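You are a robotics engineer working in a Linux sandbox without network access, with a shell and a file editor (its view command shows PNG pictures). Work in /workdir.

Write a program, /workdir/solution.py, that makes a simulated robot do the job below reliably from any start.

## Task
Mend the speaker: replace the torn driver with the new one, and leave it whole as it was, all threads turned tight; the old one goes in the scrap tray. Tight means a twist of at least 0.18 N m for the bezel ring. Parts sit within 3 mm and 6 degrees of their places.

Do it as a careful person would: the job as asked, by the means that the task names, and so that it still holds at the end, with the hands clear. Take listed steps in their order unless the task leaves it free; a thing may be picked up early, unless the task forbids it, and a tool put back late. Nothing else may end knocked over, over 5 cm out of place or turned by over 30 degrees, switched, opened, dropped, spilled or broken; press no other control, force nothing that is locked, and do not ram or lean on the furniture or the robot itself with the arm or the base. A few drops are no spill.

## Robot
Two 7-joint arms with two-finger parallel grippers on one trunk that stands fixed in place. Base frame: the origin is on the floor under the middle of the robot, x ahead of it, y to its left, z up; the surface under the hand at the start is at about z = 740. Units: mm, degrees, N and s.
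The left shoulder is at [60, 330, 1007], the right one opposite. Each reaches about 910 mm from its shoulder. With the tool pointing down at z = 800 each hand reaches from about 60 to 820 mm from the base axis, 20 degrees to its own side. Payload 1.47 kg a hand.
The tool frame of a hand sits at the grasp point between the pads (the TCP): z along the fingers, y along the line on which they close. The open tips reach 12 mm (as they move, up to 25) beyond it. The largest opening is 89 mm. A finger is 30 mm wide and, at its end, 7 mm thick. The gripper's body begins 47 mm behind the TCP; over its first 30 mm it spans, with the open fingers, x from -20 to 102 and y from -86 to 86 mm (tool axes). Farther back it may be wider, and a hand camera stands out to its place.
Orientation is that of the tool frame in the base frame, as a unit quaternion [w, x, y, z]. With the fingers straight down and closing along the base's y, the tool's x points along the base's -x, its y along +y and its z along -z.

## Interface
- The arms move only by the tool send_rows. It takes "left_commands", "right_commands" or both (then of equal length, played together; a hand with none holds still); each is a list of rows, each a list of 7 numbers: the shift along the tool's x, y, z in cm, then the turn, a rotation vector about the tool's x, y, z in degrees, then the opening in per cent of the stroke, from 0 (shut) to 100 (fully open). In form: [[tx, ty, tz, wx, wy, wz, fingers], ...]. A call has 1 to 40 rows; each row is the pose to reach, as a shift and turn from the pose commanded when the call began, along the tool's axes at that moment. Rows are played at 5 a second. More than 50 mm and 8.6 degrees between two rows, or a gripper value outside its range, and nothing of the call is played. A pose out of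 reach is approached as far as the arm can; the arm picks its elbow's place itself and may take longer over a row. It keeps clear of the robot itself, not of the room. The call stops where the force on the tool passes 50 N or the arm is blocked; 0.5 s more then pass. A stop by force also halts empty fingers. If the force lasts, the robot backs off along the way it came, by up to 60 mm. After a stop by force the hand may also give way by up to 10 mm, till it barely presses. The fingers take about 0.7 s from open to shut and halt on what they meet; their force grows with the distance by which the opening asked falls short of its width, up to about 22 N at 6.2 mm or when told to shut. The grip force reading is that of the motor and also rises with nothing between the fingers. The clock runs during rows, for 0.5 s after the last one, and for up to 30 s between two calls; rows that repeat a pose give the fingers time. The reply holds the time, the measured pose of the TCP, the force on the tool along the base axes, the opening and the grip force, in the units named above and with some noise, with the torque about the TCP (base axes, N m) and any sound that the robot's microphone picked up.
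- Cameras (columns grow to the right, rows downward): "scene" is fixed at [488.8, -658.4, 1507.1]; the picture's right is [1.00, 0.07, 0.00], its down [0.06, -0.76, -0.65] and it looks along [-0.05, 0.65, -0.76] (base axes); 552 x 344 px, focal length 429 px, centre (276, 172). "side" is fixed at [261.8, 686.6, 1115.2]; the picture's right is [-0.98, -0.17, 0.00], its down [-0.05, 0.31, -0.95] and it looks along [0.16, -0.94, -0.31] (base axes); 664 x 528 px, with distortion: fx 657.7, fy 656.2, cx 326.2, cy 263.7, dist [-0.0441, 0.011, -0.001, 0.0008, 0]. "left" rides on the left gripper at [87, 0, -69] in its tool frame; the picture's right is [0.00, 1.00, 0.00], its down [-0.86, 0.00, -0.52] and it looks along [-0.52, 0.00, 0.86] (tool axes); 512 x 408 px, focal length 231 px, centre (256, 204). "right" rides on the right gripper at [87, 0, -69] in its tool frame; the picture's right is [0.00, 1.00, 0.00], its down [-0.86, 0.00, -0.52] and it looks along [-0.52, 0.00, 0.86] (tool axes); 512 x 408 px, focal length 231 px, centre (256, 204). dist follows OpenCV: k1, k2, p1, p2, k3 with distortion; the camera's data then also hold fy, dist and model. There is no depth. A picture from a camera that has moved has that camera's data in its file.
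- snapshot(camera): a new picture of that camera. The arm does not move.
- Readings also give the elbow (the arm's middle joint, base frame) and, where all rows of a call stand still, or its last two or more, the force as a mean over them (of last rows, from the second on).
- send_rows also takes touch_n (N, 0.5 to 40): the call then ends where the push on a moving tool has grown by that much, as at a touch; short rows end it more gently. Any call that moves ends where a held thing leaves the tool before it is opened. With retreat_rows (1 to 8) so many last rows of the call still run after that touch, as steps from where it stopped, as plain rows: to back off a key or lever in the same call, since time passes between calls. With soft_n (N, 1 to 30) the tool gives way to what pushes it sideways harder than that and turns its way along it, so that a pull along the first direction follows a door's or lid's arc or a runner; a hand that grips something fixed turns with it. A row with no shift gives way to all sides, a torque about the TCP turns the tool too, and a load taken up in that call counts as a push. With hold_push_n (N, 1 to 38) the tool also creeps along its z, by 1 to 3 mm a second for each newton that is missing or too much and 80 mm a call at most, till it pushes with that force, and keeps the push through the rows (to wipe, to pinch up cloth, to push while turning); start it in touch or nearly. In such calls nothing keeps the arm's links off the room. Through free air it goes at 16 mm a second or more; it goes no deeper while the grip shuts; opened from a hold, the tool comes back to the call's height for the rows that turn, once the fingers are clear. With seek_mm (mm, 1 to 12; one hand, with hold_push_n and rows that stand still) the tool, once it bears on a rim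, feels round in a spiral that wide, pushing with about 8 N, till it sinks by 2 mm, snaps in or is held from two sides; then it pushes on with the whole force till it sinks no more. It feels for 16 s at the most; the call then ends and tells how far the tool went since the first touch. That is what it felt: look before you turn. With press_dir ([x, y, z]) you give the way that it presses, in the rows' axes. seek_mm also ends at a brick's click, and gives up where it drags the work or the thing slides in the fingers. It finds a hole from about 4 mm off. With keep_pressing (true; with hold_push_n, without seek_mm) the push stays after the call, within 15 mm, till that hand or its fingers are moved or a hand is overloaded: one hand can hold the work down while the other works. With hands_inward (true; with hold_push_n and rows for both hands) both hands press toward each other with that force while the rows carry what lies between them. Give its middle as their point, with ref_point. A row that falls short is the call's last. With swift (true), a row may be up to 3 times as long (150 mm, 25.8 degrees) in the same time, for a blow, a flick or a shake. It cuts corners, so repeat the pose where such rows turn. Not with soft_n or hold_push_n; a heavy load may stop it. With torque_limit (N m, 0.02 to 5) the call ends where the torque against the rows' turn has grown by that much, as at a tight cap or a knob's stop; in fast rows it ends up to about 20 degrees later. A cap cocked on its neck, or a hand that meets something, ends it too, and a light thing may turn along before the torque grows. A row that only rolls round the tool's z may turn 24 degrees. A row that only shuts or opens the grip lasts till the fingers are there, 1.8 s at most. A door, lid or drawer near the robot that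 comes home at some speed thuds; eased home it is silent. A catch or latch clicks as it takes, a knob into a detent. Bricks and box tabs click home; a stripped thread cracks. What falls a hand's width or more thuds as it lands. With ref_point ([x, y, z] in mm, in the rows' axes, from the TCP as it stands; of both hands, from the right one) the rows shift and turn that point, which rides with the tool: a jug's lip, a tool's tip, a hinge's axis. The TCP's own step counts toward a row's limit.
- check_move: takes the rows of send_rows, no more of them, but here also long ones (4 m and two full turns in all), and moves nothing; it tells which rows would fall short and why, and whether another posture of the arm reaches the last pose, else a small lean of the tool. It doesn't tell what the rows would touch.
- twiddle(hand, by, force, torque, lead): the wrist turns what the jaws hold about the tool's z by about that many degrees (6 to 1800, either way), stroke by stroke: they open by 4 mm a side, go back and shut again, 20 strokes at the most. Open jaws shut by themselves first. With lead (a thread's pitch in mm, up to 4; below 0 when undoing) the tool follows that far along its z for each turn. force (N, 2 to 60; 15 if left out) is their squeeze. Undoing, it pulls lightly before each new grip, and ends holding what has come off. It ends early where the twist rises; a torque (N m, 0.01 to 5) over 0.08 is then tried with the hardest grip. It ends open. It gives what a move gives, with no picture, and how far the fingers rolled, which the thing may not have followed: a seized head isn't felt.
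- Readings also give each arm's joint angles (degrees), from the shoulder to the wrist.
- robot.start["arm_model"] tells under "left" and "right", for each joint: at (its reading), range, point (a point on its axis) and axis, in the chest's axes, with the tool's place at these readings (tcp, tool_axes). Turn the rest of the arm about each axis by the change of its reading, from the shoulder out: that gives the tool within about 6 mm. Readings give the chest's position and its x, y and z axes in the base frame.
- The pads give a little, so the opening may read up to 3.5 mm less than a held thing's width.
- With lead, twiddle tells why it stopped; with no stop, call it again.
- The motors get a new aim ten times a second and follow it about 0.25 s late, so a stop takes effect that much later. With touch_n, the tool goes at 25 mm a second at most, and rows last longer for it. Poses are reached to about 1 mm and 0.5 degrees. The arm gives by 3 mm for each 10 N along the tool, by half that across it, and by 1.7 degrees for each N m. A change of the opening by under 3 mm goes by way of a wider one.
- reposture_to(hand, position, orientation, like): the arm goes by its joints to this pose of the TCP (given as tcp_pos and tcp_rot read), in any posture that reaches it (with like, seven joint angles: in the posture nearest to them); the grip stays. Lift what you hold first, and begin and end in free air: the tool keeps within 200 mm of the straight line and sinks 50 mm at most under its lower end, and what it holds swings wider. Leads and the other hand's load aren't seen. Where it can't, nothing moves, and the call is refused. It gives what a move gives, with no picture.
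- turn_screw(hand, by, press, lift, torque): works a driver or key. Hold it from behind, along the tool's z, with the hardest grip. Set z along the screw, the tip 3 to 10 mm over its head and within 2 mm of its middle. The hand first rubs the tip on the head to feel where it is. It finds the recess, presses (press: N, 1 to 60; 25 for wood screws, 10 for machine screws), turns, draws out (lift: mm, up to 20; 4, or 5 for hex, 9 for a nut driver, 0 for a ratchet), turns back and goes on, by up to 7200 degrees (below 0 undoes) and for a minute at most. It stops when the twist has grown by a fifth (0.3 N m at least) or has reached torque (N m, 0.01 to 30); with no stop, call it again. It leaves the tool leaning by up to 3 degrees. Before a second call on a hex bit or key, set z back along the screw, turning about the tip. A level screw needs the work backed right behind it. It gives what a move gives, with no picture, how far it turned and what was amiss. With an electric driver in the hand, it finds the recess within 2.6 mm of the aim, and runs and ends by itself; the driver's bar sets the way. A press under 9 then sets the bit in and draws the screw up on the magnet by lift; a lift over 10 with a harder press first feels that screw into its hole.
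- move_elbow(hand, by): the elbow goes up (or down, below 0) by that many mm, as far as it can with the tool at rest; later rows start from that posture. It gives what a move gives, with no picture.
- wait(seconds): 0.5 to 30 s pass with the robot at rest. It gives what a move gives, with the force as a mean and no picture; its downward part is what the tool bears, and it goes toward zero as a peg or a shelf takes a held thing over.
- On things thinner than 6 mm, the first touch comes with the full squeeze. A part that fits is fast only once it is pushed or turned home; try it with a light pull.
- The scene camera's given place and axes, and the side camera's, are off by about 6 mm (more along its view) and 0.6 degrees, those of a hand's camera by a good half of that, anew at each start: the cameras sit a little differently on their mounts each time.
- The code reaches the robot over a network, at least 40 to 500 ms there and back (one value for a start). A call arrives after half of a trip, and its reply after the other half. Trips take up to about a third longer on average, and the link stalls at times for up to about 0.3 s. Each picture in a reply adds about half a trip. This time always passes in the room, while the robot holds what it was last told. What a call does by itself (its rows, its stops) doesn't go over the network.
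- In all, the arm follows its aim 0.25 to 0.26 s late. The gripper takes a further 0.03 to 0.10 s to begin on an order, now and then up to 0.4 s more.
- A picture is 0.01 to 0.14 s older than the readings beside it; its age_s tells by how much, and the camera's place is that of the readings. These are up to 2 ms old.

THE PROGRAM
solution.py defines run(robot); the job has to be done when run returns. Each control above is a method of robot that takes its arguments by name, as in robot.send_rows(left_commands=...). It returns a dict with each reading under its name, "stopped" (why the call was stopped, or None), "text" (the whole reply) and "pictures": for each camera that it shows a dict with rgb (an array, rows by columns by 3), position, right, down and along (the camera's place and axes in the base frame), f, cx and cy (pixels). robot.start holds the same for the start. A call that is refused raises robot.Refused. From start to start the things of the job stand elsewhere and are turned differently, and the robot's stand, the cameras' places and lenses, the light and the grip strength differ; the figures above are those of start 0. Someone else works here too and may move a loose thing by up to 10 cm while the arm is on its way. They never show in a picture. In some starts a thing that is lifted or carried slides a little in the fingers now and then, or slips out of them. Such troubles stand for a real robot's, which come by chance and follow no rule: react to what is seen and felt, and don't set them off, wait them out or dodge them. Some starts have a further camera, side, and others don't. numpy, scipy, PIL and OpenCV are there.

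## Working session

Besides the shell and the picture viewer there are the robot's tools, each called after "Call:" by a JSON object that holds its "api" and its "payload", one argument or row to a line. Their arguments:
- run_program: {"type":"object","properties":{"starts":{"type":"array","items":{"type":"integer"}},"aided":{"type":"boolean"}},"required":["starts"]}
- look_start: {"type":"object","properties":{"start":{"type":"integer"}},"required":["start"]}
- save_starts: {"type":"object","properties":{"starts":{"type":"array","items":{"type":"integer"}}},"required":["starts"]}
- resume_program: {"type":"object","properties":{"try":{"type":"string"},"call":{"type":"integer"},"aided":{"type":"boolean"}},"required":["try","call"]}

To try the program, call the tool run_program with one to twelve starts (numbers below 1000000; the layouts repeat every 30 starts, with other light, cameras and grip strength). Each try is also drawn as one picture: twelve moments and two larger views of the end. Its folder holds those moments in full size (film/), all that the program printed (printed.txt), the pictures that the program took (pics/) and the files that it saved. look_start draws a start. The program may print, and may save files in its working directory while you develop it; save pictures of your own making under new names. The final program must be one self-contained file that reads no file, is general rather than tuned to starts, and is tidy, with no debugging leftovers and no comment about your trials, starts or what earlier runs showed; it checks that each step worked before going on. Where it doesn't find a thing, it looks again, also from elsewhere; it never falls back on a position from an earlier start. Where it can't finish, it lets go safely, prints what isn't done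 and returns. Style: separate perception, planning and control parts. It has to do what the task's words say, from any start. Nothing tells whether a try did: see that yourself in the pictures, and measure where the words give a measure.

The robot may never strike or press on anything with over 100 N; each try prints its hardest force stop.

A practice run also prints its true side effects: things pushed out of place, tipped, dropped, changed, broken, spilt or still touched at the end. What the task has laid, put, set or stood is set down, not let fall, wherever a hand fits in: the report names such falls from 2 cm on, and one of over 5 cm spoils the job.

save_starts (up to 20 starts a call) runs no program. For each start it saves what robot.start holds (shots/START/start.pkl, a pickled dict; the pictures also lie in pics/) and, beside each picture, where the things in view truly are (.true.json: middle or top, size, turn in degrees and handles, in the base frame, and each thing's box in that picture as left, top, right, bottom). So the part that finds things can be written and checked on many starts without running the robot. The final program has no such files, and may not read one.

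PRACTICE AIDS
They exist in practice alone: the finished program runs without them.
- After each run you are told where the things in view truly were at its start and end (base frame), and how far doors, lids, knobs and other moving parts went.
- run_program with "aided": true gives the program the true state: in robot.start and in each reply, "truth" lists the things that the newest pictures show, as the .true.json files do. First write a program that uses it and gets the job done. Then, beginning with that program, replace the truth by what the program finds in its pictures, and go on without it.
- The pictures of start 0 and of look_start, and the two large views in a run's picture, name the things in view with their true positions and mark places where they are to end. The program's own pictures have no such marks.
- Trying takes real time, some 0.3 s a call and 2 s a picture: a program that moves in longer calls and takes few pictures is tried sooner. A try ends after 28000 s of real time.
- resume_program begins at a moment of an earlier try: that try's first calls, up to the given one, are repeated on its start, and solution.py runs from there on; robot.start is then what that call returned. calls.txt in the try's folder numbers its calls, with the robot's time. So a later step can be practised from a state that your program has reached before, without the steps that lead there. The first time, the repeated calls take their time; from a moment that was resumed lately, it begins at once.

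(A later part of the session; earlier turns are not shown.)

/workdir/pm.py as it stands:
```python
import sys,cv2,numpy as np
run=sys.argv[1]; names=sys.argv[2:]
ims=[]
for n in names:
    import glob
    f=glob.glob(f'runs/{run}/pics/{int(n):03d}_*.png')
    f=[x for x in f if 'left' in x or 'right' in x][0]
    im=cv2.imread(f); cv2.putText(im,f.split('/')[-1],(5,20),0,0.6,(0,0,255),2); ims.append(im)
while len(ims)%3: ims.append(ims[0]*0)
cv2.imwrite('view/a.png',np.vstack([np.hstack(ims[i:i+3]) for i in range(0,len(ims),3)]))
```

```bash
cd /workdir && python3 pm.py 032_start95 131 135 146 150 156 162 168 210 216 && cp view/a.png view/s95.png && python3 pm.py 032_start106 127 131 142 146 152 157 173 213 219 && cp view/a.png view/s106.png && python3 pm.py 032_start97 189 196 201 205 211 215 219 237 247 && cp view/a.png view/s97.png; sed -n 128,152p runs/032_start95/calls.txt | cut -c1-220; echo; sed -n 124,148p runs/032_start106/calls.txt | cut -c1-220
```

```text
128 294.2 s send_rows
129 296.1 s send_rows
130 296.2 s snapshot
131 297.3 s move_elbow
132 297.5 s check_move
133 298.8 s send_rows
134 300.8 s send_rows
135 302.5 s send_rows
136 302.7 s snapshot
137 308.4 s check_move
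138 309.8 s send_rows
139 313.1 s send_rows
140 314.5 s send_rows
141 314.7 s snapshot
142 316.2 s move_elbow
143 316.4 s check_move
144 317.8 s send_rows
145 321.5 s send_rows
146 322.9 s send_rows
147 323.1 s snapshot
148 323.4 s check_move
149 324.8 s send_rows
150 326.9 s send_rows
151 328.3 s send_rows
152 328.5 s snapshot

124 272.2 s check_move
125 273.2 s send_rows
126 276.8 s send_rows
127 277.7 s send_rows
128 277.8 s snapshot
129 277.9 s check_move
130 278.9 s send_rows
131 280.9 s send_rows
132 281.8 s send_rows
133 281.9 s snapshot
134 287.1 s check_move
135 288.1 s send_rows
136 291.8 s send_rows
137 291.9 s snapshot
138 292.6 s check_move
139 295.1 s send_rows
140 296.5 s send_rows
141 296.5 s snapshot
142 299.2 s wait
143 300.4 s send_rows
144 302.3 s send_rows
145 302.4 s check_move
146 303.4 s send_rows
147 304.7 s send_rows
148 304.8 s snapshot
```

View /workdir/view/s95.png

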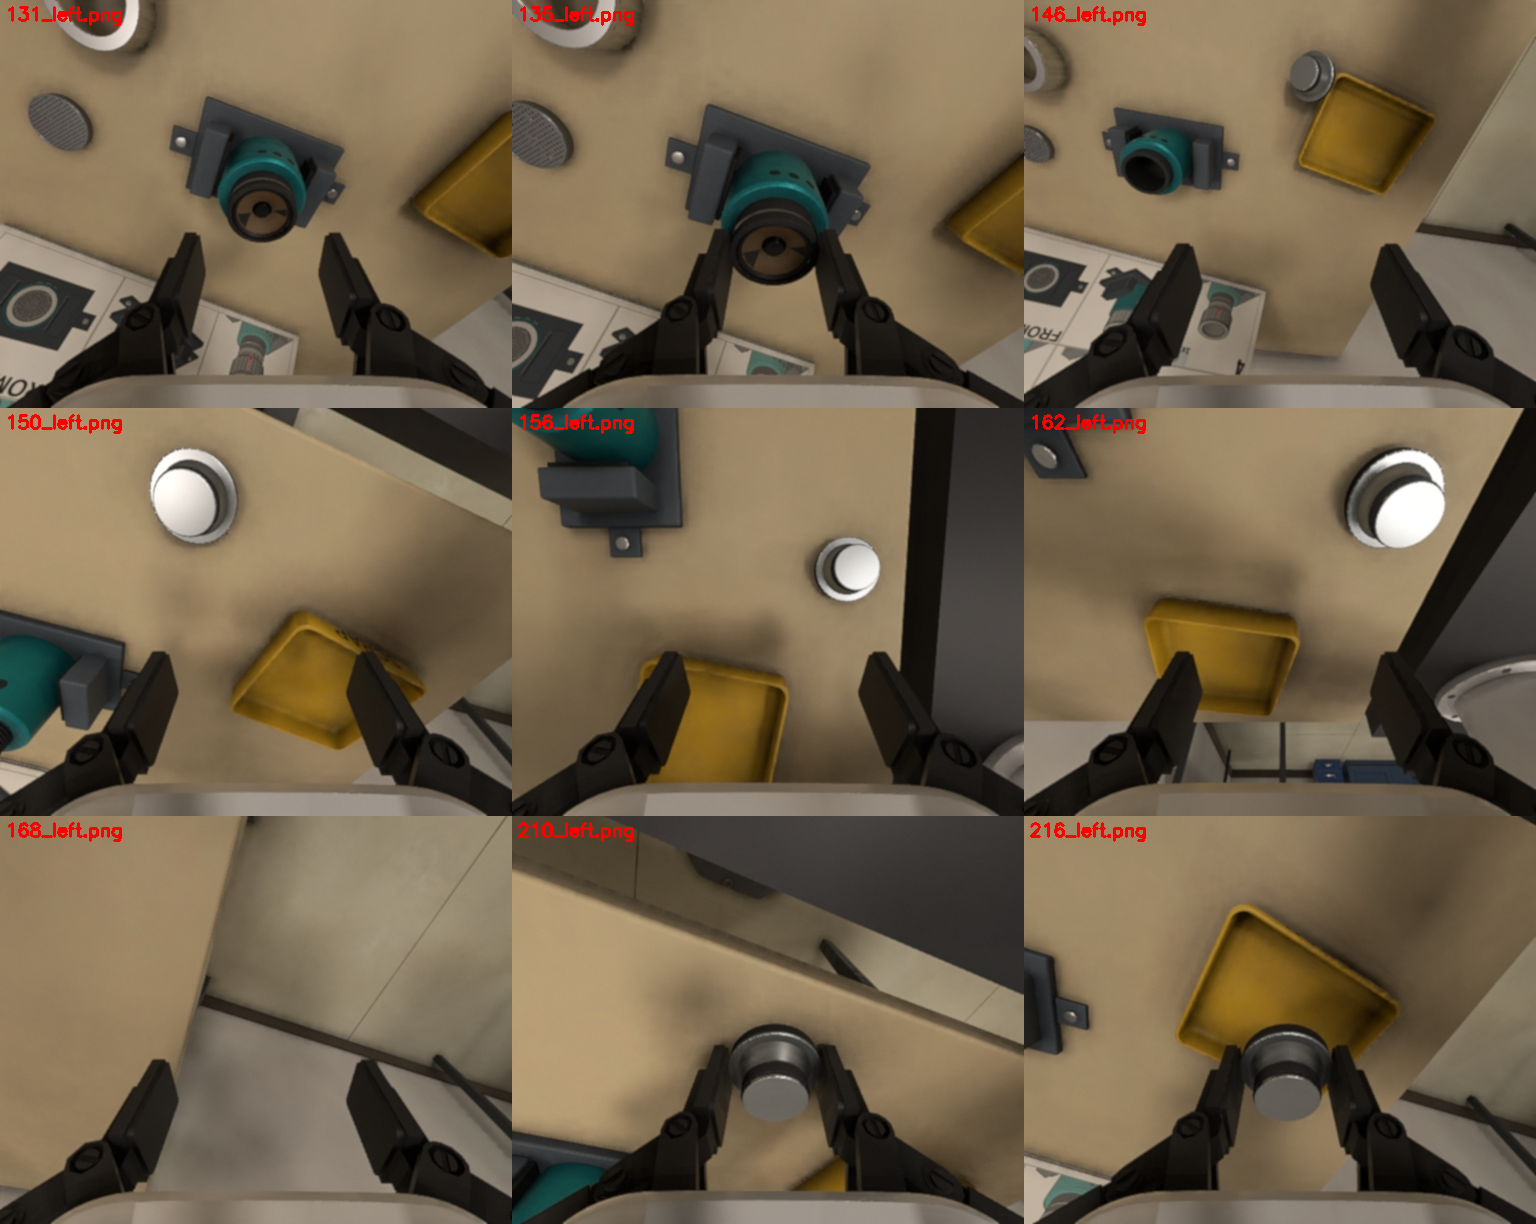

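View /workdir/view/s106.png

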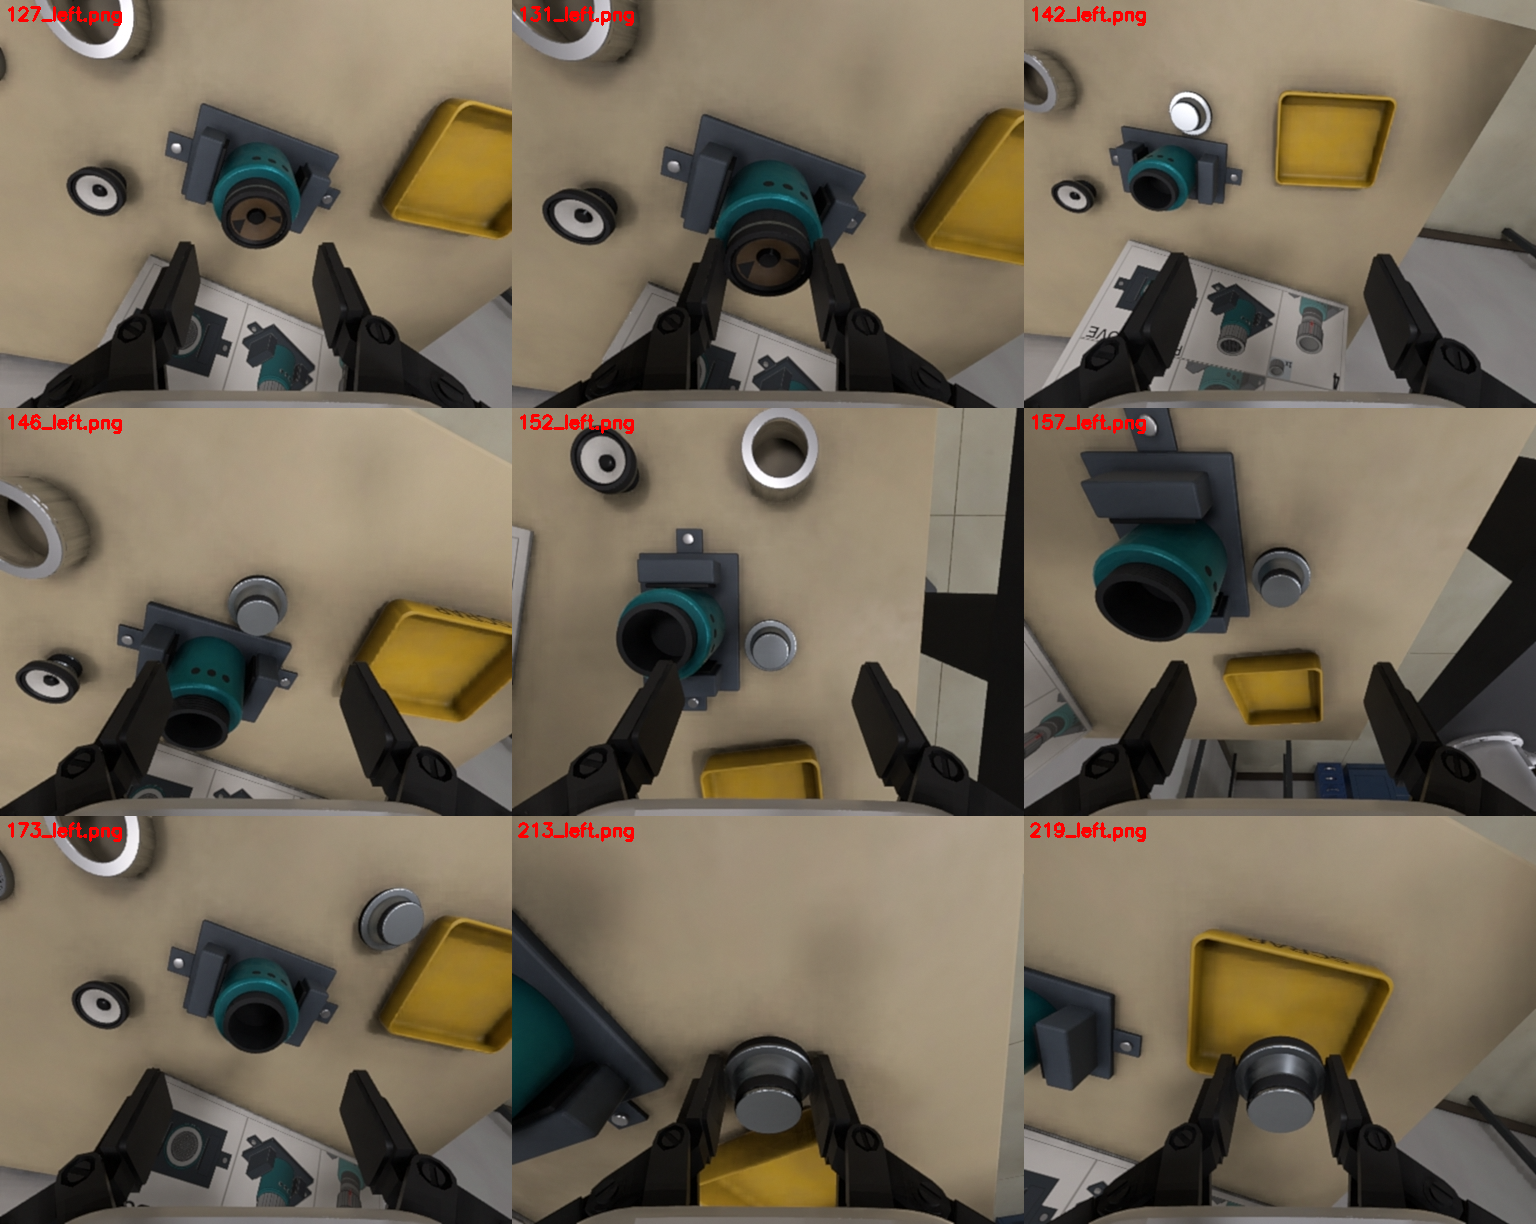

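View /workdir/view/s97.png

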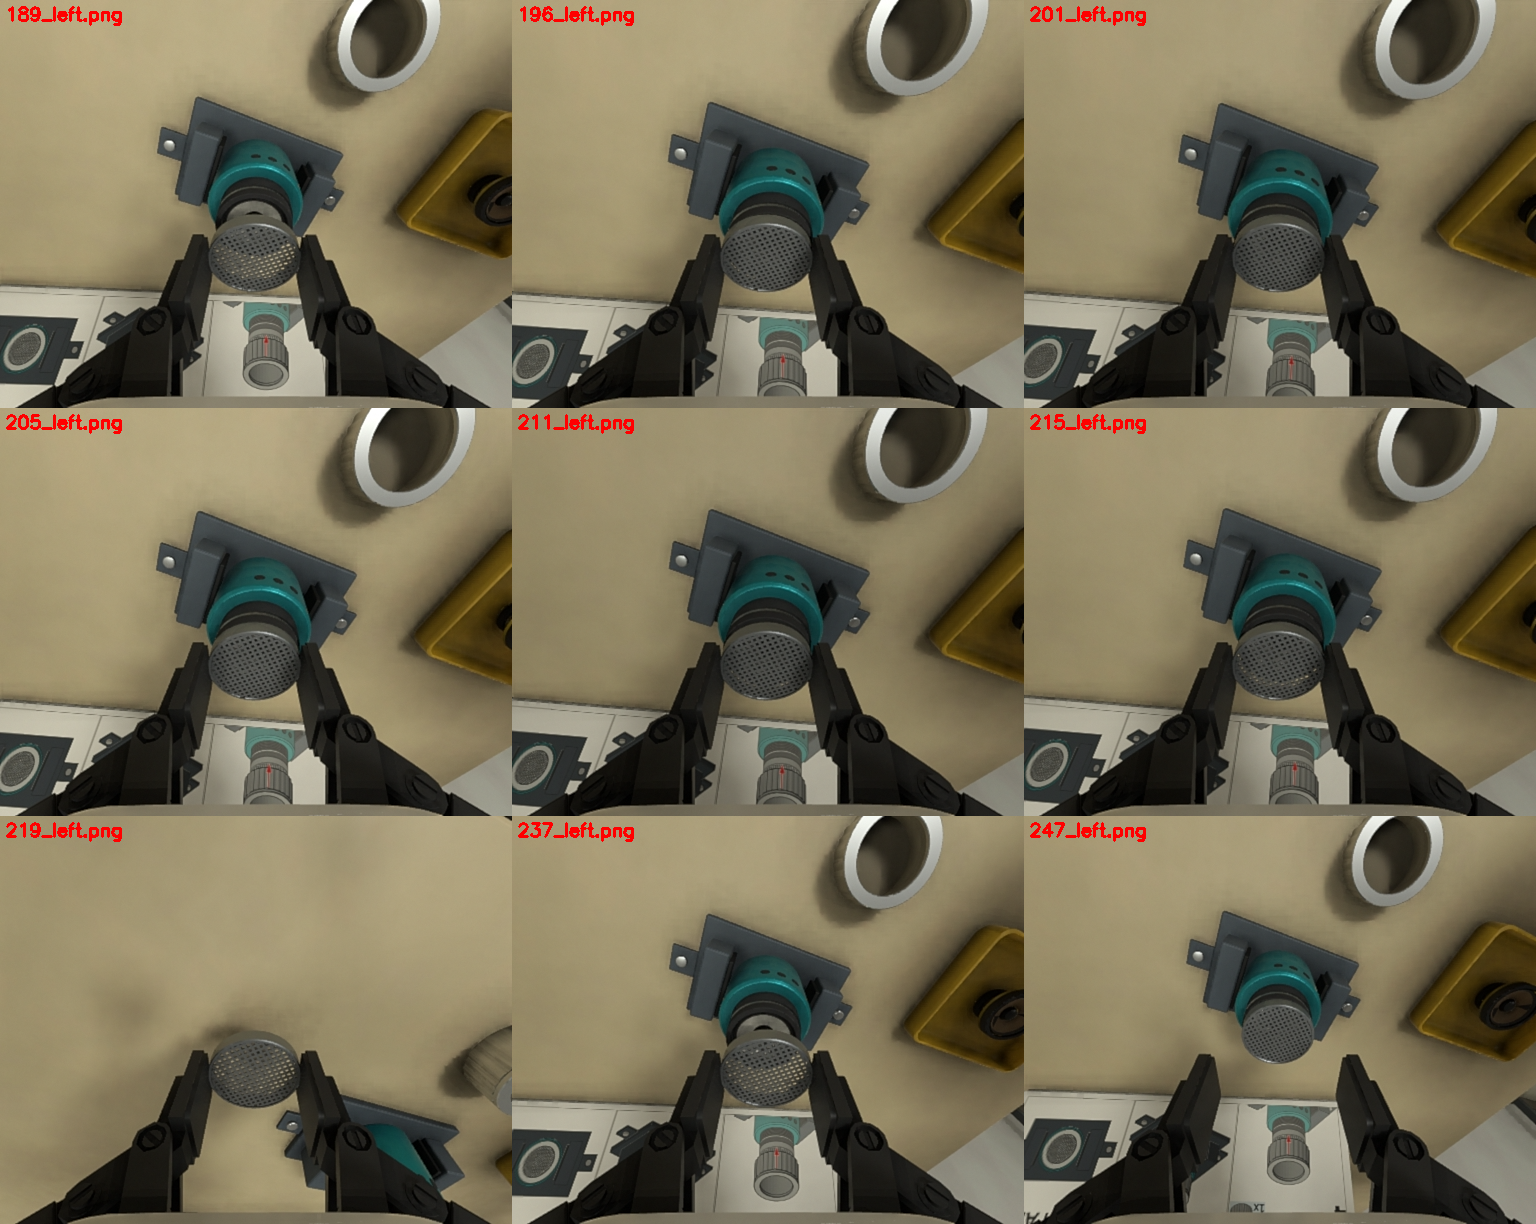

